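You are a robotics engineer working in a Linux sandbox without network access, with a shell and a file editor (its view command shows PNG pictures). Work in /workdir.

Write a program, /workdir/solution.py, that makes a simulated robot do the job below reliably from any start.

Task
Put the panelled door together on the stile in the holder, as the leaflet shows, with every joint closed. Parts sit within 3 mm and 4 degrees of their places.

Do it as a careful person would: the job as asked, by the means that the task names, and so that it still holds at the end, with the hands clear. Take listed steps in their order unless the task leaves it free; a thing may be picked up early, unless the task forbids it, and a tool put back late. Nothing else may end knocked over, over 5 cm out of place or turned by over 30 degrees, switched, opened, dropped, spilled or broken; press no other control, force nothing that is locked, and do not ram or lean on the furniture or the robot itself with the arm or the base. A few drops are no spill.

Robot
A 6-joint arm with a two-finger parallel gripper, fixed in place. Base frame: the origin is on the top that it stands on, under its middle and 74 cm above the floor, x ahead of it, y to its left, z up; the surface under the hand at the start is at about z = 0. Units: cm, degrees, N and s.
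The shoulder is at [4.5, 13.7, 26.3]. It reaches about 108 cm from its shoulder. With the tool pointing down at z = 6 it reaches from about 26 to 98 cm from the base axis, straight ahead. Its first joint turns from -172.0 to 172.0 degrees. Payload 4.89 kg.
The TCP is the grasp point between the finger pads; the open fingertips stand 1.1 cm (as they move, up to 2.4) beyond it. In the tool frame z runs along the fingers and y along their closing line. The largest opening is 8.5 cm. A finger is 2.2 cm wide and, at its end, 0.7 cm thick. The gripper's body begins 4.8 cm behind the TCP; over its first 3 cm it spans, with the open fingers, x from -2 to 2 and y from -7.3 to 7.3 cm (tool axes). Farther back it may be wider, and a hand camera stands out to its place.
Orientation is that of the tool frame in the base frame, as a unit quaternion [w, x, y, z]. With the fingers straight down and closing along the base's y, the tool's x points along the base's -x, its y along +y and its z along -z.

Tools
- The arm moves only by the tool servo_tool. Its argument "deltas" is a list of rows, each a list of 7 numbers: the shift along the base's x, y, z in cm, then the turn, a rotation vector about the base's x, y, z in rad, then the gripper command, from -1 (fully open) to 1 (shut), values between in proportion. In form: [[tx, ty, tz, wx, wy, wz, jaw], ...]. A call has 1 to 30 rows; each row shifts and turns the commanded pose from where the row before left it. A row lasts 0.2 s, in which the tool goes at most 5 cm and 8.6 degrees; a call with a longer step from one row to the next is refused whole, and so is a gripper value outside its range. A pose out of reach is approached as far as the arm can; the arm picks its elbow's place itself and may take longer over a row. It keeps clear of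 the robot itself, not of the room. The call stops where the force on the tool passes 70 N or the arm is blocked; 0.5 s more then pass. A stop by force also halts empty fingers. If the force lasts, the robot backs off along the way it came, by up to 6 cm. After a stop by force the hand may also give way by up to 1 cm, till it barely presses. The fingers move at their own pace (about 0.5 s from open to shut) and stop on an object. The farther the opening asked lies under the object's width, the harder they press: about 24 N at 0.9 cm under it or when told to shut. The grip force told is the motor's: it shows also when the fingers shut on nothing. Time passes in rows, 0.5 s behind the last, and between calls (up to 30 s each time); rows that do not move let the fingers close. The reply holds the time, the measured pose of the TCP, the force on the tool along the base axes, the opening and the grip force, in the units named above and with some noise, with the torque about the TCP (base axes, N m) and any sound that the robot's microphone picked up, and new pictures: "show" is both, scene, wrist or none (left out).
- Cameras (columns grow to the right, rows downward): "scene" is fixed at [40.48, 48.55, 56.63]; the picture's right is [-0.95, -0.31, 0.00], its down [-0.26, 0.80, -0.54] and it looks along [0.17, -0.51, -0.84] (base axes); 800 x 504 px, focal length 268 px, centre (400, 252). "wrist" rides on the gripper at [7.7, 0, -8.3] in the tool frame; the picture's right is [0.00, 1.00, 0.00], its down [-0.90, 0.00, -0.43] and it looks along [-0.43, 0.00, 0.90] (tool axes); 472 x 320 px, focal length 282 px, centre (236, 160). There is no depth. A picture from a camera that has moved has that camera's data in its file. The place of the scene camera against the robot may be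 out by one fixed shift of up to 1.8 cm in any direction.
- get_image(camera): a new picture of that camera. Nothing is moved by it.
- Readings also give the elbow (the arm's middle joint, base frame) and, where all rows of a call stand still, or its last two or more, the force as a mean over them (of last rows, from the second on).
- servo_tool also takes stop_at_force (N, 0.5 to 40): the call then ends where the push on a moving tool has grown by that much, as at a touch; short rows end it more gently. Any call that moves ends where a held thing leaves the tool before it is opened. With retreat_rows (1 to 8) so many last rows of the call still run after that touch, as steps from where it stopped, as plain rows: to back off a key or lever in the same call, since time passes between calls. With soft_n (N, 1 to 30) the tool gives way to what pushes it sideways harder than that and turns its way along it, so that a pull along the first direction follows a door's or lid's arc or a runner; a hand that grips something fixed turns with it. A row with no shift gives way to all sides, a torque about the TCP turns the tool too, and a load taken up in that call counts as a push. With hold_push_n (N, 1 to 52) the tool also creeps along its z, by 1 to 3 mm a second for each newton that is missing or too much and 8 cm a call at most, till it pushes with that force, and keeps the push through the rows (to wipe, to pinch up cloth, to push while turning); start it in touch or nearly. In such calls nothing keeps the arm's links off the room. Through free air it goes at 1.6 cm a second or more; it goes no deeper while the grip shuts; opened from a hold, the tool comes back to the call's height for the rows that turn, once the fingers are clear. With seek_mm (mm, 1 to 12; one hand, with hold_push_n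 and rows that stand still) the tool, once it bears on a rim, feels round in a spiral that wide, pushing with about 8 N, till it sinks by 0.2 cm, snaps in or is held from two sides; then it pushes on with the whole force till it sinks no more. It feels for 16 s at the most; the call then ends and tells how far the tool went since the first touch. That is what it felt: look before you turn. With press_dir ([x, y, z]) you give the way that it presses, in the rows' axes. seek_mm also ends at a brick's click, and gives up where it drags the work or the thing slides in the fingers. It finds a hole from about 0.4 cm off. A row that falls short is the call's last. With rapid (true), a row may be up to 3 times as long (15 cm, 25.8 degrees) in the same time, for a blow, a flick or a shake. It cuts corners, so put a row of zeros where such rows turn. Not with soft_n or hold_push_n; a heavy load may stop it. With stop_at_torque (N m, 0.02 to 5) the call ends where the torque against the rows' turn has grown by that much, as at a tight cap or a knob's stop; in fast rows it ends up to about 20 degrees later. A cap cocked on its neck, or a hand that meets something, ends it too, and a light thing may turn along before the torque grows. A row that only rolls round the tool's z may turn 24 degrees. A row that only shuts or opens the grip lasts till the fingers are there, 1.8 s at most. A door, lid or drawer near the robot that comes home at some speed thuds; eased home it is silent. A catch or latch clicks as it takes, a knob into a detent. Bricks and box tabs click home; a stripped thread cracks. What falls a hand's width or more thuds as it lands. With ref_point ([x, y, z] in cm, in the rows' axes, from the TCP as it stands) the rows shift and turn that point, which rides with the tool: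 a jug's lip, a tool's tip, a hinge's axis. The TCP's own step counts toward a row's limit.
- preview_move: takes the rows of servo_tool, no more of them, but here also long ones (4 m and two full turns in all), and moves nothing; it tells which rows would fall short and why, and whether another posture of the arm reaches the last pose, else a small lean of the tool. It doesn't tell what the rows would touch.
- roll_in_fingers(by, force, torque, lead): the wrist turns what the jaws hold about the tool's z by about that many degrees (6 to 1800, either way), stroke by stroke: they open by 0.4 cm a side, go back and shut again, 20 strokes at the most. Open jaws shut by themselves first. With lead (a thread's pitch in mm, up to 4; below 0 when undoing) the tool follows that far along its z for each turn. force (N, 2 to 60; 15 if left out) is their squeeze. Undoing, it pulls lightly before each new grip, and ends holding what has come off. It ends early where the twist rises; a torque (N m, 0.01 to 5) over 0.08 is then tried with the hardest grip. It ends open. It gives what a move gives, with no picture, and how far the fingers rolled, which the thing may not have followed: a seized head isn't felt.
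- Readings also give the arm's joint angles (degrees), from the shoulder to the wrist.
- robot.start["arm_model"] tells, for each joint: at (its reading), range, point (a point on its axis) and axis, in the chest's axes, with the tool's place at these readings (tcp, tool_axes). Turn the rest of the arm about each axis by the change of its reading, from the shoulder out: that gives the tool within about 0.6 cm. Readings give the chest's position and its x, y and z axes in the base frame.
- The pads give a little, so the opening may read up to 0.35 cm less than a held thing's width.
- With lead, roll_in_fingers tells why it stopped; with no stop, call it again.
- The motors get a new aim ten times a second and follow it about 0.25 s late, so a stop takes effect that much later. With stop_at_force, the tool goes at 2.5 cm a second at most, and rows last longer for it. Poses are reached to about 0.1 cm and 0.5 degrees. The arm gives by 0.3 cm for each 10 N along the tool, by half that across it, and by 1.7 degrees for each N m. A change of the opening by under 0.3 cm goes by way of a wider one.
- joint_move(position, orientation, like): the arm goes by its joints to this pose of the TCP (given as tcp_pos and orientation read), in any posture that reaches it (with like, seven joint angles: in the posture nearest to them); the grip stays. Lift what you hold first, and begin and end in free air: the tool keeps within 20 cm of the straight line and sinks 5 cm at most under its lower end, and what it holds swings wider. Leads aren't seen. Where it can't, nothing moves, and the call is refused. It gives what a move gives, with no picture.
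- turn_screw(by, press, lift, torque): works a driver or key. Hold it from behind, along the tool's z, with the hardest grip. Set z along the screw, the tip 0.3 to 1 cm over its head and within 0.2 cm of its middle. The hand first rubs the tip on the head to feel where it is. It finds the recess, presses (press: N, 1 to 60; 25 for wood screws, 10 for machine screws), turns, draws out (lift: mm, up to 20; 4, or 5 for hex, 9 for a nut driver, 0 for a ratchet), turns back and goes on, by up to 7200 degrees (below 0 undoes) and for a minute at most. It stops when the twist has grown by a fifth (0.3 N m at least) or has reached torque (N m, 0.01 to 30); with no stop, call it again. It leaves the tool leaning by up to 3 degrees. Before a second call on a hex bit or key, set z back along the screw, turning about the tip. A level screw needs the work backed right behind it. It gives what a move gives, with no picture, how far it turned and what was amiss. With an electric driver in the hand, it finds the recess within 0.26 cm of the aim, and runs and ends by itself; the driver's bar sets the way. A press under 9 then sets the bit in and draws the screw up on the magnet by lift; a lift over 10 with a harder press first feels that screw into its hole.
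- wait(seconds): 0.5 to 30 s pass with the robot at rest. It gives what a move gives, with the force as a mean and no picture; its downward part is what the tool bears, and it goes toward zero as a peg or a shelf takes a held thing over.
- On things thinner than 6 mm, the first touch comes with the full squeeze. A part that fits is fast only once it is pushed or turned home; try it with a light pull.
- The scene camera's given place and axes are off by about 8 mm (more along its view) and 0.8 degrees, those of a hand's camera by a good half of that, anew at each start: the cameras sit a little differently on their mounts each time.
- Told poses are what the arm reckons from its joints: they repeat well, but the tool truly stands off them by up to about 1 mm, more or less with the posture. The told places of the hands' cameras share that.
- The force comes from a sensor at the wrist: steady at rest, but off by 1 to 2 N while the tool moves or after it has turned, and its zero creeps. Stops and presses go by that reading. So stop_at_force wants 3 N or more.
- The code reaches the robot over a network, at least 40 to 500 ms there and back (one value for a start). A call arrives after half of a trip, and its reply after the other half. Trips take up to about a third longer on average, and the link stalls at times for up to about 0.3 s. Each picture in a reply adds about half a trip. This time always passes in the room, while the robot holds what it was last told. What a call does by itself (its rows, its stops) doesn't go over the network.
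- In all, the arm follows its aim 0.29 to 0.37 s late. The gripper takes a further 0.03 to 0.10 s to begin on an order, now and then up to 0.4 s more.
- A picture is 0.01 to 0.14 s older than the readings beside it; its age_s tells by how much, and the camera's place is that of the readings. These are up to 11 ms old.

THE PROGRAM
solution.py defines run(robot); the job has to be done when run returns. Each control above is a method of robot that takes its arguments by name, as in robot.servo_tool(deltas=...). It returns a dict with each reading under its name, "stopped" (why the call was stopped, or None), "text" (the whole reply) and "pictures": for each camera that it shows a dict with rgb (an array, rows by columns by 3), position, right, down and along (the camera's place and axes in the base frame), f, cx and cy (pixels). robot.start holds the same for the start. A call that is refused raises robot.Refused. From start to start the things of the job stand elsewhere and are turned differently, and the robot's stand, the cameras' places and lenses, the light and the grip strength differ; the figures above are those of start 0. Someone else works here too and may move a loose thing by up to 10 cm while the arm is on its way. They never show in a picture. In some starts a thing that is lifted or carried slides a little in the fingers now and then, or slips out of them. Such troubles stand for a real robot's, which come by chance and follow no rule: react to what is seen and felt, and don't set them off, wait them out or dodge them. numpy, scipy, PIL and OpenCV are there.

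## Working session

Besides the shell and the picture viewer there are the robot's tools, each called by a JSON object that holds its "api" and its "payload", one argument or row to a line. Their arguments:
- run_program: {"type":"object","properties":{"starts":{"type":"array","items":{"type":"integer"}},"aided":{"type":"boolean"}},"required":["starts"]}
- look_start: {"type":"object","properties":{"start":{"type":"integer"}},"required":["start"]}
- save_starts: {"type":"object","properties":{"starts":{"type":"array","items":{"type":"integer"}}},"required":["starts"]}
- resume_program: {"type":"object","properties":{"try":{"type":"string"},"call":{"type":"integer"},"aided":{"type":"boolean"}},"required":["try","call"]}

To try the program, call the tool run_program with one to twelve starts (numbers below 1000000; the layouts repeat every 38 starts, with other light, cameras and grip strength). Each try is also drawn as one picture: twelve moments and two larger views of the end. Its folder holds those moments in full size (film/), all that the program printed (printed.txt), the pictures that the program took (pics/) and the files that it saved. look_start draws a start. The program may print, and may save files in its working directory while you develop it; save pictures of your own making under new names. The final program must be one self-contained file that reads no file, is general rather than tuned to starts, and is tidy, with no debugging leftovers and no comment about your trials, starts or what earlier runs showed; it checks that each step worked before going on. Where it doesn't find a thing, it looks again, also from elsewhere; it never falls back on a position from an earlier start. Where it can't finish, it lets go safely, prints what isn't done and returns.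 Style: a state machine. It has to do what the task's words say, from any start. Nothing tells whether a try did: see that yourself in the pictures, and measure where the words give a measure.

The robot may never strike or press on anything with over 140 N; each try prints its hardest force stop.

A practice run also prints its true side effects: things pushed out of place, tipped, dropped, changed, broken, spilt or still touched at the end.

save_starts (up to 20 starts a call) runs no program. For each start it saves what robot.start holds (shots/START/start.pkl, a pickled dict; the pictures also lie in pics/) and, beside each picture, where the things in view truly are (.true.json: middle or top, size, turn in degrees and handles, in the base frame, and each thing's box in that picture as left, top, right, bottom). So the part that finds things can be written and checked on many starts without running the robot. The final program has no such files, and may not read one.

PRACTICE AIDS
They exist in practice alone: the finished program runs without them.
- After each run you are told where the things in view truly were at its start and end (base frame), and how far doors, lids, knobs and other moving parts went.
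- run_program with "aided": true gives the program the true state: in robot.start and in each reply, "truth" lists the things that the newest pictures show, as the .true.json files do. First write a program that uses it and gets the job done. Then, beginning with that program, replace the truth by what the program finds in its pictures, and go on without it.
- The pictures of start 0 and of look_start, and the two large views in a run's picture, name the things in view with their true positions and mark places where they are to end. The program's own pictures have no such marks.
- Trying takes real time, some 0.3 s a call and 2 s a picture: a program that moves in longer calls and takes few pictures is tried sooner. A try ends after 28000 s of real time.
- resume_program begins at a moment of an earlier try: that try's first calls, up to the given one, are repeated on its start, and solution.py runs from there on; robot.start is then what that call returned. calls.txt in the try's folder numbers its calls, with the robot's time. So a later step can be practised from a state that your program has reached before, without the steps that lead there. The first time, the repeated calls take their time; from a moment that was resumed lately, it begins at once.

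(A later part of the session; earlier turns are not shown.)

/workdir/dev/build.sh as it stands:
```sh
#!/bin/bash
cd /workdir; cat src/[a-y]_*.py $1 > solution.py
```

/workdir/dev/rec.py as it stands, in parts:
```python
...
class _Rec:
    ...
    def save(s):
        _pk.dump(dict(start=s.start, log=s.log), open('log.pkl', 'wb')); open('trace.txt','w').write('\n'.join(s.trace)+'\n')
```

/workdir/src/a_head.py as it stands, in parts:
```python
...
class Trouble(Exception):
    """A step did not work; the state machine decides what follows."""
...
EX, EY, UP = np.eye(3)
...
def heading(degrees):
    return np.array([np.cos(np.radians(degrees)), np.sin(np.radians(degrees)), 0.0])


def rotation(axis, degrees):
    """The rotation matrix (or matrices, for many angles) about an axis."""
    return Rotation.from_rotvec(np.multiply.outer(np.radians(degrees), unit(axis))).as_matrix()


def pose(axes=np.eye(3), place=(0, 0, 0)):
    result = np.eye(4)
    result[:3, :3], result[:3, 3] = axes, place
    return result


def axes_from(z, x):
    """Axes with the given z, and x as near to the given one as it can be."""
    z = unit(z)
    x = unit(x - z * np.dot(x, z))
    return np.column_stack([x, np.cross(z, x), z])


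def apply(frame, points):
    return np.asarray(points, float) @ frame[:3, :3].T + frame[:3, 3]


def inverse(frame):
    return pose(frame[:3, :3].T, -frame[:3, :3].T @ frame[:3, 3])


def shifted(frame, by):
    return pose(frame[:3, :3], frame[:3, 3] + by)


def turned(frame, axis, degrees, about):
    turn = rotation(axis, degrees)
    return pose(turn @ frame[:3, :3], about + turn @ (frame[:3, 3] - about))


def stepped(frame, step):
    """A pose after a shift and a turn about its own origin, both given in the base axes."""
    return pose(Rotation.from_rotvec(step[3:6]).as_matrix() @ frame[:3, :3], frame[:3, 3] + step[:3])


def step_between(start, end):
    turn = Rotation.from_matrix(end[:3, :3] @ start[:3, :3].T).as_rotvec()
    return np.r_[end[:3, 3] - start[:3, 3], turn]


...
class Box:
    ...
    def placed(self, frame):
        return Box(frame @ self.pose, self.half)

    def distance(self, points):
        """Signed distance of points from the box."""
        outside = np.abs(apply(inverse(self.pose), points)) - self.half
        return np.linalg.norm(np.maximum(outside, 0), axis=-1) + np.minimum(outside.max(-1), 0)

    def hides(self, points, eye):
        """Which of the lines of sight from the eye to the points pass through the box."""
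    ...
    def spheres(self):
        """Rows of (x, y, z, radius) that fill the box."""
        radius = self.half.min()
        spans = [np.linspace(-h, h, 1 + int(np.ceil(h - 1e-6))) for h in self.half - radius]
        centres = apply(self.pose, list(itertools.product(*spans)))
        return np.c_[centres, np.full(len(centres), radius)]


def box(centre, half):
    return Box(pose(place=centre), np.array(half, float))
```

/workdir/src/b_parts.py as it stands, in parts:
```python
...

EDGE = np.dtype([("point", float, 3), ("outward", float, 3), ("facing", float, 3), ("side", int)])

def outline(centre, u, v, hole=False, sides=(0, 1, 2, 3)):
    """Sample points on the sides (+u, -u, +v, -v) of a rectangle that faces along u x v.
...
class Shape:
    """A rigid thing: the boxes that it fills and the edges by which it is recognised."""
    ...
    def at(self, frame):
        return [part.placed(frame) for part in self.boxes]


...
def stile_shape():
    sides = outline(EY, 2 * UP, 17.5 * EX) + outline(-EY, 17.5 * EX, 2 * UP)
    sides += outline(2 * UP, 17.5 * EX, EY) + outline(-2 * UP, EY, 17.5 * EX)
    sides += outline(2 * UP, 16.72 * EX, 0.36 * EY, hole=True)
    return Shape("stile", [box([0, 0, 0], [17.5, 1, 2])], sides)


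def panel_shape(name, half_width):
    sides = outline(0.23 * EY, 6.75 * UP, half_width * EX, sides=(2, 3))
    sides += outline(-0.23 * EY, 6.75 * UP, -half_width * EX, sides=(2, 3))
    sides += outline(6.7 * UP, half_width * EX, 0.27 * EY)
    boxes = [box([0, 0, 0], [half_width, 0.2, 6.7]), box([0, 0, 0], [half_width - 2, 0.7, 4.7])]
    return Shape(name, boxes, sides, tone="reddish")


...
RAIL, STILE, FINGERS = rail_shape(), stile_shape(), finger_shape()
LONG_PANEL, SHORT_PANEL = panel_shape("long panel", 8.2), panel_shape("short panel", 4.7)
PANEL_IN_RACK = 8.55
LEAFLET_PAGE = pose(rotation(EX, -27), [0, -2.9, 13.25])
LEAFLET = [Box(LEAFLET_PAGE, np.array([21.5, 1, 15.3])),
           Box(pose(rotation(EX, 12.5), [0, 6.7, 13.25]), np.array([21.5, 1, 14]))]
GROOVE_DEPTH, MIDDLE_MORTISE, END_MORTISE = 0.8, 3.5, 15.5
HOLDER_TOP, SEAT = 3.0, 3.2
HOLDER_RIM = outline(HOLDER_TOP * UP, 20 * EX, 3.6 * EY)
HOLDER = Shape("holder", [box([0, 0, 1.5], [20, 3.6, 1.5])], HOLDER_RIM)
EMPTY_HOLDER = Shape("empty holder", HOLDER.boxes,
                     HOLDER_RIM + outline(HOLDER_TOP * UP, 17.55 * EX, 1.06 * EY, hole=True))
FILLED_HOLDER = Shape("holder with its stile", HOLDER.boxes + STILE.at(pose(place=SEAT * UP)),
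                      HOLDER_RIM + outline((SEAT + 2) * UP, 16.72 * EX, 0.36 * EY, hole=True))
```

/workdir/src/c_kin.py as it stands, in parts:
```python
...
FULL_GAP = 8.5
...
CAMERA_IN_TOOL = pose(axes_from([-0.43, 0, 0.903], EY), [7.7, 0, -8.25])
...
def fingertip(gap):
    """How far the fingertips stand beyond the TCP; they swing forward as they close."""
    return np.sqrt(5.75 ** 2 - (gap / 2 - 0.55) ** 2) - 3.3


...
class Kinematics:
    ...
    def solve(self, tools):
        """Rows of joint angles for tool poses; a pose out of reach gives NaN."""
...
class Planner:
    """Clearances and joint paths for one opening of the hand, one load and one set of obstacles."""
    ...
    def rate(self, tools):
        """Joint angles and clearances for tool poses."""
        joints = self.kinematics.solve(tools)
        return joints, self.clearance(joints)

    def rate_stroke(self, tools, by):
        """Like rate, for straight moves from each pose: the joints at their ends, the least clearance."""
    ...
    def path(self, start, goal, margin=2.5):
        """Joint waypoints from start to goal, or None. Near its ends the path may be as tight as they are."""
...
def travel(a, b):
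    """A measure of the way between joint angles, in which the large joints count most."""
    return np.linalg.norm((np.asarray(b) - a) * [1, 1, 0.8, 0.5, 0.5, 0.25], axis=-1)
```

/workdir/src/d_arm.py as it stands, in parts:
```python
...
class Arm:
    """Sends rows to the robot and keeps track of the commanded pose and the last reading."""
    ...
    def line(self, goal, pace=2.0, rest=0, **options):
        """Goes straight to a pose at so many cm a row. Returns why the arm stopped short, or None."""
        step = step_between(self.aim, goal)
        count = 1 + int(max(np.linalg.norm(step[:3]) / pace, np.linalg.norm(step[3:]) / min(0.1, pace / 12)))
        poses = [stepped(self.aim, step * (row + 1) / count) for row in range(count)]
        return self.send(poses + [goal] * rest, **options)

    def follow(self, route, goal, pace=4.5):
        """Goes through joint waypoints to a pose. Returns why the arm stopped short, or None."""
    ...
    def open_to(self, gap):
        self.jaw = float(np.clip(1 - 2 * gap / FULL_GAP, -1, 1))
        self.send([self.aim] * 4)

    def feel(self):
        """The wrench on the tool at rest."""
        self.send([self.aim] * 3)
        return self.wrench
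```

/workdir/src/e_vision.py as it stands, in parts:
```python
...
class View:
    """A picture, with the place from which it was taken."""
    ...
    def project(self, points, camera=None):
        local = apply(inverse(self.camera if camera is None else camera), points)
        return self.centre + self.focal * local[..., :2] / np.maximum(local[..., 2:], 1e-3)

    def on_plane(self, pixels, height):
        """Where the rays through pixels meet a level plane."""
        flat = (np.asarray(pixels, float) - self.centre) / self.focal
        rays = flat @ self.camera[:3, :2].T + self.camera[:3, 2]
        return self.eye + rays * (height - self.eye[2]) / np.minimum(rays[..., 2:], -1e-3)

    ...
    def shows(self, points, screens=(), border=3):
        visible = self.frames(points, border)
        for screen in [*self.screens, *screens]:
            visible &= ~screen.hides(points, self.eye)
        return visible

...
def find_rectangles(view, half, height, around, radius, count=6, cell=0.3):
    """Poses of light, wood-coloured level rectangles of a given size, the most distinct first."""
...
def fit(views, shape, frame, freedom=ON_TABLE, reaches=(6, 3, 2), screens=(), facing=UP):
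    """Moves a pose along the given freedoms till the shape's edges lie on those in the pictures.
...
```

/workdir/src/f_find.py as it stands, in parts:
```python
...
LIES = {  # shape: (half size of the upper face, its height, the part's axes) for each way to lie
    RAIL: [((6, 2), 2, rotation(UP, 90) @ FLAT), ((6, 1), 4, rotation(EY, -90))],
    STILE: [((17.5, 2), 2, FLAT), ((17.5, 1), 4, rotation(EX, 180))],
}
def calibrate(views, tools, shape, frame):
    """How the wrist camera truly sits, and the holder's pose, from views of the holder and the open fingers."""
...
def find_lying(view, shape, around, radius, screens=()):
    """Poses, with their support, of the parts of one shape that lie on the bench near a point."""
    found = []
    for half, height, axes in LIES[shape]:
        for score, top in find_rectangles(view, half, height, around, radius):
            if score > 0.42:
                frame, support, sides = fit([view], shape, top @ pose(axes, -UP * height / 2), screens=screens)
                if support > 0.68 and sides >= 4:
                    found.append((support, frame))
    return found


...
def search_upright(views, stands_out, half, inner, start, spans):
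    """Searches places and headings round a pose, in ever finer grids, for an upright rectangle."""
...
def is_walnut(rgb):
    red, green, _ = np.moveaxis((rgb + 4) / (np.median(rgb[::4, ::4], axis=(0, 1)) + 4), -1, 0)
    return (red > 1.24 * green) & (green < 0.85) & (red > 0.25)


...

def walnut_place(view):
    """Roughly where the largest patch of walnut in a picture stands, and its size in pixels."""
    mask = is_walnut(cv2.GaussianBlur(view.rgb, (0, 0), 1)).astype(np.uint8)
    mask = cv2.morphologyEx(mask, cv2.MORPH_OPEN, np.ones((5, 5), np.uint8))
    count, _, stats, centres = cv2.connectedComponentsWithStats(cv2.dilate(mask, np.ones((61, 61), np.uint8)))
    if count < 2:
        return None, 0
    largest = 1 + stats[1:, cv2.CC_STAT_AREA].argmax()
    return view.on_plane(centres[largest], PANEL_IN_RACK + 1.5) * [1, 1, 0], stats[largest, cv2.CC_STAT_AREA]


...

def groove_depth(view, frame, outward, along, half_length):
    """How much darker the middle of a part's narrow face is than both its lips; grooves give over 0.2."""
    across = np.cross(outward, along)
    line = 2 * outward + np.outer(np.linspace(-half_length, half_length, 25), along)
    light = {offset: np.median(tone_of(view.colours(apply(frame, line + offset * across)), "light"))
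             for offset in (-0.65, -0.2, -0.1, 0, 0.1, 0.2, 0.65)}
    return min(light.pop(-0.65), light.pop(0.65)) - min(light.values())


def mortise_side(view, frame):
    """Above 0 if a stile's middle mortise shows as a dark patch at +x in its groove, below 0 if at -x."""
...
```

View /workdir/view/m1.png

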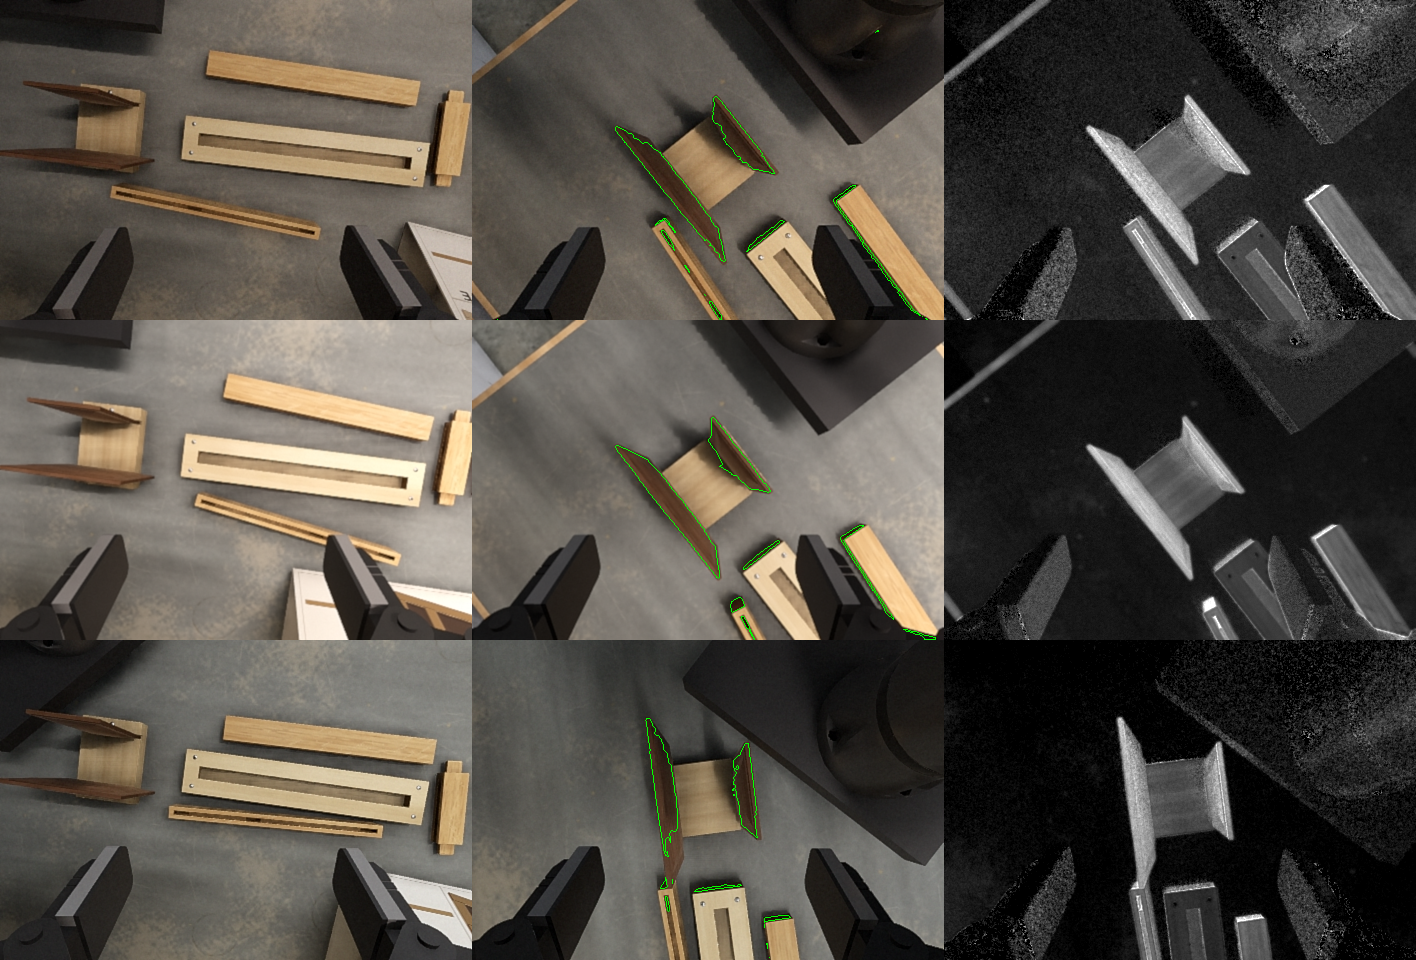

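```bash
cd /workdir; python3 - <<'E'
import re
p='src/b_parts.py'; s=open(p).read()
s=s.replace('''    sides = outline(0.23 * EY, 6.75 * UP, half_width * EX, sides=(2, 3))
    sides += outline(-0.23 * EY, 6.75 * UP, -half_width * EX, sides=(2, 3))
    sides += outline(6.7 * UP, half_width * EX, 0.27 * EY)
''','''    """A panel is known by its outline: the near side of its upright edges, the far side of its top."""
    sides = []
    for face in (1, -1):
        sides += outline(0.23 * face * EY + UP, 5.7 * UP, half_width * face * EX, sides=(2, 3))
        sides += outline(-0.25 * face * EY, 6.75 * UP, half_width * face * EX, sides=(0,))
''')
s=s.replace('''    return Shape("stile",''','''    sides += outline((2 - GROOVE_DEPTH) * UP + MIDDLE_MORTISE * EX, 1.22 * EX, 0.36 * EY, hole=True, sides=(0, 1))
    return Shape("stile",''')
s=s.replace("GROOVE_DEPTH, MIDDLE_MORTISE, END_MORTISE = 0.8, 3.5, 15.5\n","")
s=s.replace("EDGE = np.dtype","GROOVE_DEPTH, MIDDLE_MORTISE, END_MORTISE = 0.8, 3.5, 15.5\nEDGE = np.dtype")
open(p,'w').write(s)
p='src/f_find.py'; s=open(p).read()
a=s.index("def walnut_place"); b=s.index("def groove_depth")
s=s[:a]+'''def walnut_places(view, screens):
    """Points, at the height of a racked panel's middle, behind the walnut-coloured pixels of a picture."""
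    mask = is_walnut(cv2.GaussianBlur(view.rgb, (0, 0), 1)).astype(np.uint8)
    mask = cv2.morphologyEx(mask, cv2.MORPH_OPEN, np.ones((5, 5), np.uint8))
    points = view.on_plane(np.argwhere(mask[::3, ::3])[:, ::-1] * 3, PANEL_IN_RACK)
    return points[view.shows(view.on_plane(view.project(points), 0), screens)]


def find_panel(views, shape, around):
    """The pose of a panel that stands near a pose on the bench, or None."""
    spans = [((8, 8, 6), (1.0, 1.0, 15)), ((4, 4, 4), (0.3, 0.3, 2))]
    raised = pose(place=PANEL_IN_RACK * UP)
    frame, score = search_upright(views, is_walnut, shape.boxes[0].half, raised, around, spans)
    frame, support, sides = fit(views, shape, frame @ raised, facing=None)
    debug("panel", shape.name, score, support, sides)
    return frame if score > 0.3 and support > 0.6 and sides >= 3 else None


'''+s[b:]
s=s.replace("(red > 1.24 * green) & (green < 0.85)","(red > 1.26 * green) & (green < 1.0)")
s=s.replace("support > 0.68","support > 0.8")
open(p,'w').write(s)
E
rm src/g_eyes.py
cat > src/g_bench.py <<'E'
# ---------------------------------------------------------------------------------------------
# What is known about the bench
# ---------------------------------------------------------------------------------------------

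HALF_TURN = {name: pose(rotation(axis, 180)) for name, axis in zip("xyz", np.eye(3))}
SYMMETRIES = [np.eye(4), *HALF_TURN.values()]


@dataclass(eq=False)
class Part:
    """A rail's grooves are noted by side (+1 or -1 along its x); a stile is "read" once its frame is certain."""
    shape: Shape
    pose: np.ndarray
    grooves: dict = field(default_factory=dict)
    read: bool = False

    @property
    def place(self):
        return self.pose[:3, 3]

    @property
    def boxes(self):
        return self.shape.at(self.pose)

    @property
    def lies_flat(self):
        return abs(self.pose[2, 1]) > 0.7


class Bench:
    """The holder's frame has x along the holder and y toward the robot's side; the door's x points to the short panel."""

    def __init__(self):
        self.holder = self.door = self.leaflet = self.rack = None
        self.loose = []
        self.fitted = {}
        self.surveyed = False

    def set_holder(self, frame):
        facing_robot = np.dot(frame[:2, 1], frame[:2, 3]) < 0
        self.holder = frame if facing_robot else frame @ HALF_TURN["z"]

    def point(self, *places):
        return apply(self.holder, places)

    def solids(self, without=None):
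        """The boxes of everything that has been found on the bench."""
        boxes = HOLDER.at(self.holder)
        for part in [*self.loose, *self.fitted.values()]:
            boxes += part.boxes if part is not without else []
        if self.rack is not None:
            boxes.append(box([0, 0, 1.6], [6, 7.5, 1.6]).placed(self.rack))
        if self.leaflet is not None:
            boxes += [board.placed(self.leaflet) for board in LEAFLET]
        return boxes

    def obstacles(self, without=None):
        """What the arm keeps off: the bench, the things on it, and the unseen room behind them."""
        boxes = [box([0, 0, -50], [300, 300, 50])]
        if self.holder is None:
            return boxes
        unseen = [box([0, -88, 0], [300, 50, 300])]
        if self.leaflet is None:
            unseen.append(box([0, -28, 0], [70, 20, 27]))
        if not self.surveyed:
            unseen.append(box([0, 0, 0], [70, 40, 16]))
        return boxes + self.solids(without) + [space.placed(self.holder) for space in unseen]


E
cat > src/h_hand.py <<'E'
# ---------------------------------------------------------------------------------------------
# The hand: looking, taking, carrying and letting go
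# ---------------------------------------------------------------------------------------------

@dataclass
class Grasp:
    """The tool's pose in a part's frame, and the part's width between the fingers."""
    pose: np.ndarray
    width: float
    cost: float

    @property
    def opening(self):
        return self.width + 1.0


def grasps_for(part, leans, shifts=(0,)):
    """Grasps from above across a part, the hand leaning along its length; earlier leans and shifts are preferred."""
    up = np.round(part.pose[2, :3])
    half = part.shape.boxes[0].half
    length = UP if part.shape is RAIL else EX
    width = 2 * abs(np.dot(np.cross(up, length), half))
    depth = 1.75
    if part.shape in (LONG_PANEL, SHORT_PANEL):
        width, depth = 1.4, 5.0
    result = []
    for (i, lean), (j, shift), ahead in itertools.product(enumerate(leans), enumerate(shifts), (length, -length)):
        cos, sin, _ = heading(lean)
        axes = axes_from(sin * ahead - cos * up, ahead)
        lowest = fingertip(width) * cos + 1.1 * abs(sin)
        place = up * (abs(np.dot(up, half)) - depth + lowest) + ahead * (shift - 1.3 * sin)
        result.append(Grasp(pose(axes, place), width, i + 1.5 * j))
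    return result


class Hand:
    def __init__(self, robot, bench):
        self.robot, self.bench, self.arm = robot, bench, Arm(robot)
        self.mount = np.eye(4)
        self.held = None
        self.hold = np.eye(4)
        self.held_gap = 0.0

    def planner(self, gap=None, without=None, loaded=True):
        load = self.held.shape.at(self.hold) if self.held and loaded else ()
        return Planner(self.arm.kinematics, self.bench.obstacles(without), self.arm.gap if gap is None else gap, load)

    def go(self, goal):
        """Takes the tool to a pose along a free path."""
        planner = self.planner()
        joints = planner.kinematics.solve(goal)[0]
        route = None if np.isnan(joints[0]) else planner.path(self.arm.joints, joints)
        if route is None:
            raise Trouble("there is no free way for the arm")
        stopped = self.arm.follow(route, goal, pace=3.5 if self.held else 4.5)
        self.check_grip()
        if stopped:
            raise Trouble(stopped)

    def slide(self, goal, pace=1.5, **options):
        """A straight move that must not meet anything."""
        stopped = self.arm.line(goal, pace, **options)
        self.check_grip()
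        if stopped:
            raise Trouble(stopped)

    def touch(self, goal, force=5.0, pace=0.12):
        """A slow straight move that ends at a touch. Returns whether there was one."""
        stopped = self.arm.line(goal, pace, stop_at_force=force)
        self.check_grip()
        return bool(stopped)

    def settle(self, goal):
        """Goes to a near pose in free air, and trims the command till the readings agree with it."""
        self.slide(goal, rest=1)
        for _ in range(2):
            error = step_between(self.arm.tool, goal)
            if np.linalg.norm(error[:3]) > 1 or np.linalg.norm(error[3:]) > 0.05:
                raise Trouble("the arm does not reach its pose")
            if np.linalg.norm(error[:3]) < 0.03 and np.linalg.norm(error[3:]) < 0.002:
                break
            self.slide(stepped(self.arm.aim, error), rest=1)
        debug("settle", step_between(self.arm.tool, goal) * [1, 1, 1, 57, 57, 57])

    def picture(self):
        tool, gap = self.arm.tool, self.arm.gap
        fingers = [box([0, side * (gap / 2 + 1), fingertip(gap) - 5], [1.2, 1, 5.1]).placed(tool) for side in (1, -1)]
        return View(self.robot.get_image(camera="wrist")["pictures"]["wrist"], self.mount, fingers)

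    def look(self, points, eyes):
        """A wrist picture of all the points, from the first of the camera places that the arm can take, or None."""
        points = np.asarray(points, float)
        aims = np.array(list(itertools.product(range(0, 360, 15), (0, -10, 10, -18, 18), (0, -14, 14))))
        turns = Rotation.from_euler("ZXY", aims, degrees=True).as_matrix()
        if self.arm.jaw > -1:
            self.arm.open_to(FULL_GAP)
        planner = self.planner()
        for eye in eyes:
            cameras = np.tile(pose(place=eye), (len(aims), 1, 1))
            cameras[:, :3, :3] = axes_from(points.mean(0) - eye, heading(7)) @ turns
            local = np.einsum("nji,kj->nki", cameras[:, :3, :3], points - eye)
            x, y = np.abs(local[..., 0] / local[..., 2]), local[..., 1] / local[..., 2]
            framed = ((x < 0.8) & (np.abs(y) < 0.53) & ((y < 0.17) | (x < 0.29))).all(1)
            if not framed.any():
                continue
            tools = cameras[framed] @ inverse(CAMERA_IN_TOOL)
            joints, room = planner.rate(tools)
            cost = travel(self.arm.joints, joints) + np.abs(aims[framed, 1:]).sum(1) - 6 * np.minimum(room, 4)
            for index in sorted(np.flatnonzero(room > 1.5), key=cost.__getitem__)[:2]:
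                if planner.path(self.arm.joints, joints[index]) is not None:
                    self.go(tools[index])
                    return self.picture()
        return None

    def plan_transfer(self, part, grasps, goals, start=None):
        """The best grasp and goal pose with which the arm can both take a part and set it there, or None."""
        start = part.pose if start is None else start
        planner = self.planner(grasps[0].opening, without=part)
        picks = np.array([start @ grasp.pose for grasp in grasps])
        pick_joints, pick_room = planner.rate_stroke(picks, 8 * UP)
        options = [(index, goal) for index in np.flatnonzero(pick_room > -0.05) for goal in goals]
        if not options:
            return None
        places = np.array([goal @ grasps[index].pose for index, goal in options])
        joints, room = planner.rate_stroke(places, 5 * UP)
        room = np.minimum(room, planner.rate_stroke(places, -5 * places[:, :3, 2])[1])
        chosen = [index for index, _ in options]
        cost = np.array([grasps[index].cost for index in chosen]) + travel(pick_joints[chosen], joints) / 60
        cost += np.maximum(joints[:, 4] - 155, 0) / 4 + np.maximum(np.abs(joints[:, 5]) - 160, 0) / 3
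        cost += np.maximum(np.abs(pick_joints[chosen, 5]) - 160, 0) / 3
        cost[(room < 0) | (places[:, 2, 2] > 0.05)] = np.inf
        index, goal = options[cost.argmin()]
        return (grasps[index], goal) if np.isfinite(cost.min()) else None

    def take(self, part, grasp, lift):
        """Looks once more at a part from just above, grips it and lifts it."""
        self.go(shifted(part.pose @ grasp.pose, 8 * UP))
        if part.shape.tone == "light":
            frame, support, _ = fit([self.picture()], part.shape, part.pose, screens=self.bench.solids(part))
            debug("last look", support, step_between(part.pose, frame) * [1, 1, 1, 57, 57, 57])
            if support < 0.6:
                raise Trouble(f"the {part.shape.name} is no longer where it was seen")
            part.pose = frame
        goal = part.pose @ grasp.pose
        self.arm.open_to(grasp.opening)
        self.settle(shifted(goal, (2.5 if part.shape.tone == "light" else 6) * UP))
        self.slide(shifted(self.arm.aim, (goal[2, 3] - self.arm.tool[2, 3]) * UP), pace=0.3, stop_at_force=6)
        self.arm.open_to(grasp.width + 0.1)
        self.arm.open_to(0)
        debug("gripped", self.arm.gap, self.arm.wrench, step_between(self.arm.tool, goal) * [1, 1, 1, 57, 57, 57])
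        if not -0.5 < self.arm.gap - grasp.width < 0.25:
            raise Trouble(f"the fingers did not close on the {part.shape.name}")
        error = step_between(inverse(grasp.pose), inverse(self.arm.tool) @ part.pose)
        self.hold = stepped(inverse(grasp.pose), error * [1, 0, 1, 0, 1, 0])
        self.held, self.held_gap = part, self.arm.gap
        self.bench.loose.remove(part)
        self.slide(shifted(self.arm.aim, 2 * UP), pace=0.5)
        self.slide(shifted(self.arm.aim, (lift - 2) * UP))

    def check_grip(self):
        if self.held and self.arm.gap < self.held_gap - 0.5:
            name, self.held = self.held.shape.name, None
            raise Trouble(f"the {name} slipped out of the fingers")

    @property
    def carried(self):
        """The pose of the held part."""
        return self.arm.tool @ self.hold

    def tool_for(self, frame):
        """The tool pose that gives the held part this pose."""
        return frame @ inverse(self.hold)

    def check_hold(self):
        """Measures how the part now sits between the fingers, where it can slide and swivel."""
        view, (x, y, z) = self.picture(), self.arm.tool[:3, :3].T
        freedom = np.array([[*x, 0, 0, 0], [*z, 0, 0, 0], [0, 0, 0, *y]])
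        frame, support, sides = fit([view], self.held.shape, self.carried, freedom, (12, 6, 3, 2), facing=None)
        hold = inverse(self.arm.tool) @ frame
        debug("hold", support, sides, step_between(self.hold, hold) * [1, 1, 1, 57, 57, 57])
        debug_truth(self)

    def release(self, back=5.0):
        """Opens the fingers a little and draws them back along their length."""
        part, self.held = self.held, None
        part.pose = self.carried
        self.arm.open_to(self.held_gap + 1.2)
        self.slide(self.arm.aim @ pose(place=-back * UP), pace=1.0)
        return part


E
cat > src/i_survey.py <<'E'
# ---------------------------------------------------------------------------------------------
# Surveying the bench and reading the parts
# ---------------------------------------------------------------------------------------------

def corners(x0, x1, y0, y1, z=0.0):
    return [(x, y, z) for x in (x0, x1) for y in (y0, y1)]


def eyes_over(place, heights):
    """Camera places above a point: straight over it first, then more and more to a side."""
    offsets = [np.zeros(3)] + [reach * heading(angle) for reach in (5, 11, 18) for angle in range(0, 360, 60)]
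    return [place * [1, 1, 0] + offset + height * UP for offset in offsets for height in heights]


class Surveyor:
    def __init__(self, hand):
        self.hand, self.arm, self.bench = hand, hand.arm, hand.bench

    def find_holder(self):
        """Finds the holder in the scene picture or, failing that, by turning the hand's camera all round."""
        self.hand.slide(shifted(self.arm.aim, max(40 - self.arm.aim[2, 3], 0) * UP), pace=4)
        lookout = self.arm.aim
        for turn in (None, 0, 65, 130, -65, -130, 180):
            self.bench.holder = None
            if turn is None:
                view = View(self.hand.robot.get_image(camera="scene")["pictures"]["scene"])
            else:
                goal = lookout @ pose(rotation(UP, turn))
                if self.hand.planner().rate(goal)[1][0] < 0:
                    continue
                self.hand.go(goal)
                view = self.hand.picture()
            for score, top in find_rectangles(view, (20, 3.6), HOLDER_TOP, np.zeros(3), 80, count=1, cell=0.5):
                debug("holder", turn, score)
                if score > 0.5 and self.measure_holder(shifted(top, -HOLDER_TOP * UP)):
                    return
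        self.bench.holder = None
        raise Trouble("the holder was not found")

    def measure_holder(self, guess):
        """Confirms the holder from above, and measures it and the wrist camera from several sides."""
        bench, views, tools = self.bench, [], []
        bench.set_holder(guess)
        view = self.hand.look(bench.point(*corners(-25, 25, -10, 10)), eyes_over(guess[:3, 3], (42, 48)))
        found = find_rectangles(view, (20, 3.6), HOLDER_TOP, guess[:3, 3], 15, count=1) if view else []
        if not found or found[0][0] < 0.5:
            return False
        bench.set_holder(shifted(found[0][1], -HOLDER_TOP * UP))
        views, tools = [view], [self.arm.tool]
        first = self.arm.aim
        for roll, lean in ((70, 0), (-70, 0), (0, 25), (30, -15)):
            around = turned(shifted(first, -5 * UP), bench.holder[:3, 0], -lean, bench.holder[:3, 3])
            goals = [turned(around, around[:3, :3] @ CAMERA_IN_TOOL[:3, 2], roll * share, bench.holder[:3, 3])
                     for share in (1, 0.7, -1.8, 0.4)]
            goals = [goal for goal, room in zip(goals, self.hand.planner().rate(goals)[1]) if room > 1.5]
            if goals:
                self.hand.go(goals[0])
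                views.append(self.hand.picture())
                tools.append(self.arm.tool)
        for view in views:
            view.camera = view.told
        self.hand.mount, frame = calibrate(views, tools, HOLDER, bench.holder)
        bench.set_holder(frame)
        empty, filled = (fit(views, shape, frame, reaches=(2,))[1] for shape in (EMPTY_HOLDER, FILLED_HOLDER))
        debug("calibrated", len(views), frame[:3, 3], empty, filled, step_between(np.eye(4), self.hand.mount))
        if filled > empty:
            bench.fitted["first stile"] = Part(STILE, shifted(frame, SEAT * UP))
        return max(empty, filled) > 0.75

    def survey(self):
        """Looks over the bench for the leaflet, the rack and all loose rails and stiles."""
        bench, views = self.bench, []
        for x, y in ((-30, 4), (0, -8), (30, 4)):
            view = self.hand.look(bench.point(*corners(x - 26, x + 26, y - 14, y + 14)),
                                  eyes_over(bench.point([x * 0.8, max(y, 0), 0])[0], (50, 55)))
            views += [view] if view else []
        if bench.leaflet is None:
            self.find_leaflet(views)
        self.note_parts(views)
        if bench.rack is None:
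            self.find_rack(views)
        bench.surveyed = True

    def find_leaflet(self, views):
        spans = [((14, 4, 3), (4, 3, 10)), ((4, 4, 4), (0.7, 0.6, 1.5))]
        behind = self.bench.holder @ pose(rotation(UP, 180), [0, -24, 0])
        frame, score = search_upright(views, is_paper, [21, 0, 14.85], LEAFLET_PAGE, behind, spans)
        debug("leaflet", frame[:3, 3], score)
        if score > 0.08:
            self.bench.leaflet = frame

    def note_parts(self, views):
        """Renews the list of lying parts; one that has not moved keeps what was read of it."""
        bench = self.bench
        before = bench.loose
        bench.loose = [part for part in before if part.shape not in LIES]
        screens = bench.solids()
        found = [(support, shape, frame) for view in views for shape in LIES
                 for support, frame in find_lying(view, shape, view.on_plane(view.centre, 0), 42, screens)]
        for _, shape, frame in sorted(found, key=lambda item: (item[1] is RAIL, -item[0])):
            frame = shifted(frame, bench.holder[2, 3] * UP)
            core = apply(frame, shape.boxes[0].spheres()[:, :3])
            if all(solid.distance(core).min() > 0.2 for solid in bench.solids()):
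                same = [part for part in before if part.shape is shape and part.boxes[0].distance(core).max() < -0.5]
                bench.loose.append(same[0] if same else Part(shape, frame))
        debug("parts", *[(part.shape.name, part.place.round(1).tolist()) for part in bench.loose])

    def find_rack(self, views):
        """The rack is where most walnut is seen."""
        points = np.vstack([np.zeros((0, 3))] + [walnut_places(view, self.bench.solids()) for view in views])
        if len(points) > 20:
            near = np.linalg.norm(points[:, None] - points, axis=-1) < 12
            middle = points[near[near.sum(1).argmax()]].mean(0)
            self.bench.rack = pose(self.bench.holder[:3, :3], [*middle[:2], self.bench.holder[2, 3]])
            self.find_panels()

    def find_panels(self):
        """Looks down into the rack, where the panels show apart from each other."""
        bench = self.bench
        wanted = [shape for shape in (LONG_PANEL, SHORT_PANEL) if shape.name not in bench.fitted]
        for aside in (0, 2.5, -2.5):
            view = self.hand.look(apply(bench.rack, corners(-9, 9, -6, 6, 15)),
                                  eyes_over(apply(bench.rack, aside * EY), (41, 46)))
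            frames = {shape: find_panel([view], shape, bench.rack) if view else None for shape in wanted}
            panels = [Part(shape, frame) for shape, frame in frames.items() if frame is not None]
            bench.loose = [part for part in bench.loose if part.shape in LIES] + panels
            if len(panels) == 2:
                bench.rack[:2, 3] = (panels[0].place + panels[1].place)[:2] / 2
            if len(panels) == len(wanted):
                return

    def look_at(self, part, points, eyes):
        """A picture of a part, which must still be where it was; None if the camera cannot get there."""
        view = self.hand.look(apply(part.pose, points), eyes)
        if view is not None:
            frame, support, _ = fit([view], part.shape, part.pose, reaches=(4, 2), screens=self.bench.solids(part))
            debug("look at", part.shape.name, support, step_between(part.pose, frame) * [1, 1, 1, 57, 57, 57])
            if support < 0.5:
                raise Trouble(f"the {part.shape.name} is no longer where it was seen")
            part.pose = frame
        return view

    def is_grooved(self, part, outward, along):
        """Whether a narrow face of a part has a groove; None if it cannot be seen."""
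        normal, length = part.pose[:3, :3] @ outward, part.pose[:3, :3] @ along
        points = np.array([2.05 * outward + 4.5 * end * along for end in (1, 0, -1)])
        low = apply(part.pose, points) - 0.65 * UP * part.lies_flat
        slopes = np.radians([45, 38, 30] if part.lies_flat else [90])
        eyes = [part.place + distance * (np.sin(slope) * normal + np.cos(slope) * UP) + aside * length
                for slope in slopes for aside in (0, 8, -8) for distance in (21, 17, 26)]
        eyes = [eye for eye in eyes if not any(solid.hides(low, eye).sum() > 1 for solid in self.bench.solids(part))]
        view = self.look_at(part, points * 1.7, eyes)
        if view is None:
            return None
        depth = groove_depth(view, part.pose, outward, along, 4.5)
        debug("groove", part.place, normal, depth)
        return bool(depth > 0.17)

    def read_rails(self):
        """Finds out which edges of the loose rails are grooved, the edges that face the robot first."""
        rails = [part for part in self.bench.loose if part.shape is RAIL]
        edges = [(rail, side) for rail in rails for side in (1, -1)]
        edges.sort(key=lambda edge: (edge[1] * np.dot(edge[0].pose[:3, 0], edge[0].place) > 0, np.linalg.norm(edge[0].place)))
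        for rail, side in edges:
            self.deduce_grooves(rails)
            if side not in rail.grooves:
                grooved = self.is_grooved(rail, side * EX, UP)
                if grooved is not None:
                    rail.grooves[side] = grooved
        self.deduce_grooves(rails)
        return rails

    def deduce_grooves(self, rails):
        """Every rail has a groove, and just one of the three has two."""
        plain = sum(False in rail.grooves.values() for rail in rails)
        twin_known = "middle rail" in self.bench.fitted or any(sum(rail.grooves.values()) == 2 for rail in rails)
        for rail in rails:
            if len(rail.grooves) == 1:
                (side, grooved), = rail.grooves.items()
                if not grooved or twin_known or plain == 2:
                    rail.grooves[-side] = not (grooved and twin_known)
            rail.read = len(rail.grooves) == 2

    def measure_stile(self, stile):
        """Measures a stile in a picture that shows both its ends."""
        ends = [(x, y, z) for x in (-19, 19) for y in (-1, 1) for z in (-2, 2)]
        return self.look_at(stile, ends, eyes_over(stile.place, (31, 36, 44)))

    def read_stile(self, stile):
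        """Turns a stile's frame so that the groove is at +z and the middle mortise at +x. Returns whether it could."""
        if stile.read:
            return True
        if np.dot(stile.pose[:3, 2], self.bench.holder[:3, 1] + UP) < 0:
            stile.pose = stile.pose @ HALF_TURN["y"]
        for _ in range(1 + stile.lies_flat):
            evidence = 0.0
            for slopes in ((20, 26), (16, 30), (24, 33)):
                length, _, normal = stile.pose[:3, :3].T
                slopes = np.radians(slopes) * stile.lies_flat
                eyes = [stile.place + distance * (np.cos(slope) * normal + np.sin(slope) * UP) + aside * length
                        for slope in slopes for aside in (0, 6, -6, 12, -12) for distance in (24, 20, 30, 38)]
                mouth = apply(stile.pose, [(-5, 0, 2.1), (5, 0, 2.1)])
                eyes = [eye for eye in eyes if not any(s.hides(mouth, eye).any() for s in self.bench.solids(stile))]
                view = self.look_at(stile, [(-8, 0, 2), (8, 0, 2)], eyes)
                if view is None or groove_depth(view, stile.pose, UP, EX, 7) < 0.17:
                    break
                evidence += mortise_side(view, stile.pose)
                debug("mortise", evidence, stile.pose[:3, 0], groove_depth(view, stile.pose, UP, EX, 7))
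                if abs(evidence) > 0.08:
                    stile.pose = stile.pose if evidence > 0 else stile.pose @ HALF_TURN["z"]
                    stile.read = True
                    return True
            stile.pose = stile.pose @ HALF_TURN["y"]
        return False


E
cat > dev/dbg.py <<'E'

_L=[]; _R=[None]
def debug(*a):
    f=lambda v: np.round(v,2).tolist() if isinstance(v,(np.ndarray,float,np.floating)) else v
    _L.append(f"[{_R[0].n if _R[0] else 0}] "+' '.join(str(f(v)) for v in a))
    if _R[0] is None: print(_L[-1])
def debug_truth(hand):
    T=_R[0].log[-1]['truth']
    if T:
        c=hand.carried; t=min(T,key=lambda t:np.linalg.norm(c[:3,3]-t['centre']))
        debug('  truth',t['name'],t['centre'],t['yaw'],t['tilt'],'mine-true',c[:3,3]-t['centre'])
def _finish(robot):
    robot.save(); open('debug.txt','w').write('\n'.join(_L)+'\n')
E
cat > dev/x_proto.py <<'E'
def proto(robot):
    b=Bench(); hand=Hand(robot,b); arm=hand.arm; sv=Surveyor(hand)
    sv.find_holder(); sv.survey()
    def report(tag,goal):
        w=arm.feel(); e=step_between(goal,hand.carried); R=b.holder[:3,:3]
        debug(tag,'off',e[:3]@R,np.degrees(e[3:])@R,'F',(w-z0)[:3]@R,'M',(w-z0)[3:]@R)
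    def put(name,part,grasps,goals,above,lift=8,end=-.2):
        nonlocal z0
        robot.tag=name
        plan=hand.plan_transfer(part,grasps,goals)
        if plan is None: raise Trouble('no plan '+name)
        g,goal=plan; debug(name,'cost',g.cost,'toolz',(goal@g.pose)[:3,2]@b.holder[:3,:3])
        hand.take(part,g,lift); hand.check_hold()
        hand.go(hand.tool_for(shifted(goal,(above+3)*UP)))
        hand.settle(hand.tool_for(shifted(goal,(above+.6)*UP))); hand.check_hold(); z0=arm.feel()
        t=hand.touch(shifted(arm.aim,-(above+.6-end)*UP)); report('touch %s'%t,goal)
        if end<0:
            t=hand.touch(shifted(arm.aim,(goal[2,3]-hand.carried[2,3]-.5)*UP),10); report('push %s'%t,goal)
        hand.check_hold()
        if end>0:
            arm.jaw=1-2*4.5/8.5; arm.line(shifted(arm.aim,.2*UP),rest=4); hand.held=None; hand.slide(arm.aim@pose(place=-5*UP),.5)
        else: hand.release(8)
        part.pose=goal; b.fitted[name]=part
    z0=0
    if 'first stile' not in b.fitted:
        st=[p for p in b.loose if p.shape is STILE and not p.lies_flat][0]; sv.read_stile(st); sv.measure_stile(st)
        put('first stile',st,grasps_for(st,(0,10,-10),(0,2,-2)),[shifted(b.holder@HALF_TURN['z'],SEAT*UP)],1.8)
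    st=b.fitted['first stile']; sv.read_stile(st); sv.measure_stile(st); D=st.pose
    rails=sv.read_rails()
    for r in rails:
        if not r.grooves[1]: r.pose=r.pose@HALF_TURN['y']
    rails.sort(key=lambda r:-sum(r.grooves.values()))
    G=lambda r:grasps_for(r,(45,37,53,30,22,15),(0,-2))
    put('middle rail',rails[0],G(rails[0]),[D@pose(place=[3.5,0,8])@s for s in SYMMETRIES],2)
    goals={'a':[D@pose(place=[-15.5,0,8])@s for s in SYMMETRIES[:2]],'b':[D@pose(place=[15.5,0,8])@s for s in SYMMETRIES[2:]]}
    debug([(k,(hand.plan_transfer(r,G(r),goals[k]) or [Grasp(0,0,99)])[0].cost) for r in rails[1:] for k in goals])
    o=min(('ab','ba'),key=lambda o:sum((hand.plan_transfer(r,G(r),goals[k]) or [Grasp(0,0,99)])[0].cost for r,k in zip(rails[1:],o)))
    for r,k in zip(rails[1:],o): put(k,r,G(r),goals[k],2)
    for sh,x in ((LONG_PANEL,-6),(SHORT_PANEL,9.5)):
        sv.find_panels(); p=[p for p in b.loose if p.shape is sh][0]
        put(sh.name,p,grasps_for(p,(0,),(-1.5 if x<0 else 0,)),[D@pose(place=[x,0,7.95])@s for s in (np.eye(4),HALF_TURN['z'])],14.8)
    st=[p for p in b.loose if p.shape is STILE][0]; sv.read_stile(st); sv.measure_stile(st)
    put('top',st,grasps_for(st,(0,10,-10,20,-20,30,-30,45,-45),(0,2,-2)),[D@pose(place=[0,0,17.5])@HALF_TURN['x']],.5,end=.01)
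    hand.look(b.point(*corners(-18,18,-1,1,21),*corners(-18,18,-1,1,5)),b.point([0,30,30],[0,25,40],[-10,25,40]))
def run(robot):
    robot=_R[0]=_Rec(robot)
    try: proto(robot)
    except Trouble as t: print('TROUBLE',robot.tag,t)
    finally: _finish(robot)
E
dev/build.sh "dev/rec.py dev/dbg.py dev/x_proto.py"; python3 -c "import solution"
```

```text
(no output)
```

{"api": "run_program", "payload": {
  "starts": [0,1],
  "aided": true
}}

```text
start 0: the program ran to its end; ended at 99 s after 44 calls; force stops 0; side effects: door rail mid is still touched; picture: runs/009_start0/film.png
truly, at the start (base frame, cm): door stile middle [36.9, 22.9, 1.0], turned -151.0 degrees; end rail middle [63.3, 32.8, 1.0], turned -138.0 degrees; end rail middle [71.7, 47.9, 1.0], turned -160.0 degrees; twin-grooved rail middle [69.6, 37.1, 1.0], turned -136.0 degrees; long walnut panel middle [27.2, -14.5, 8.6], turned -135.0 degrees; short walnut panel middle [20.9, -8.1, 8.6], turned -135.0 degrees; door stile middle [47.4, 12.0, 3.2], turned -135.0 degrees; leaflet middle [79.5, 10.1, 13.3], turned -126.0 degrees
truly, at the end (base frame, cm): door stile middle [36.9, 22.9, 1.0], turned -151.0 degrees; end rail middle [63.3, 32.8, 1.0], turned -138.0 degrees; end rail middle [71.7, 47.9, 1.0], turned -160.0 degrees; twin-grooved rail middle [61.4, 41.5, 1.0], turned -124.0 degrees; long walnut panel middle [27.2, -14.5, 8.6], turned -135.0 degrees; short walnut panel middle [20.9, -8.1, 8.6], turned -135.0 degrees; door stile middle [47.4, 12.0, 3.2], turned -135.0 degrees; leaflet middle [79.5, 10.1, 13.3], turned -126.0 degrees
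TROUBLE middle rail the fingers did not close on the rail

start 1: the program ran to its end; ended at 212 s after 115 calls; force stops 0; side effects: none; picture: runs/009_start1/film.png
truly, at the start (base frame, cm): door stile middle [33.1, 7.2, 1.0], turned -121.0 degrees; end rail middle [55.5, 29.7, 1.0], turned -127.0 degrees; end rail middle [79.1, 36.8, 1.0], turned -167.0 degrees; twin-grooved rail middle [73.8, 27.6, 1.0], turned -133.0 degrees; long walnut panel middle [27.2, -21.6, 8.6], turned -135.0 degrees; short walnut panel middle [20.9, -15.2, 8.6], turned -135.0 degrees; door stile middle [48.8, -4.0, 2.0], turned -132.0 degrees; leaflet middle [82.9, 4.5, 13.3], turned -139.0 degrees
truly, at the end (base frame, cm): door stile middle [33.1, 7.2, 1.0], turned -121.0 degrees; end rail middle [63.1, 10.2, 2.8], turned -139.0 degrees; end rail middle [79.1, 36.8, 1.0], turned -167.0 degrees; short walnut panel middle [20.9, -15.2, 8.6], turned -135.0 degrees; door stile middle [46.1, 6.2, 4.0], turned -132.0 degrees; leaflet middle [83.0, 4.4, 13.3], turned -139.0 degrees
TROUBLE b no plan b
```

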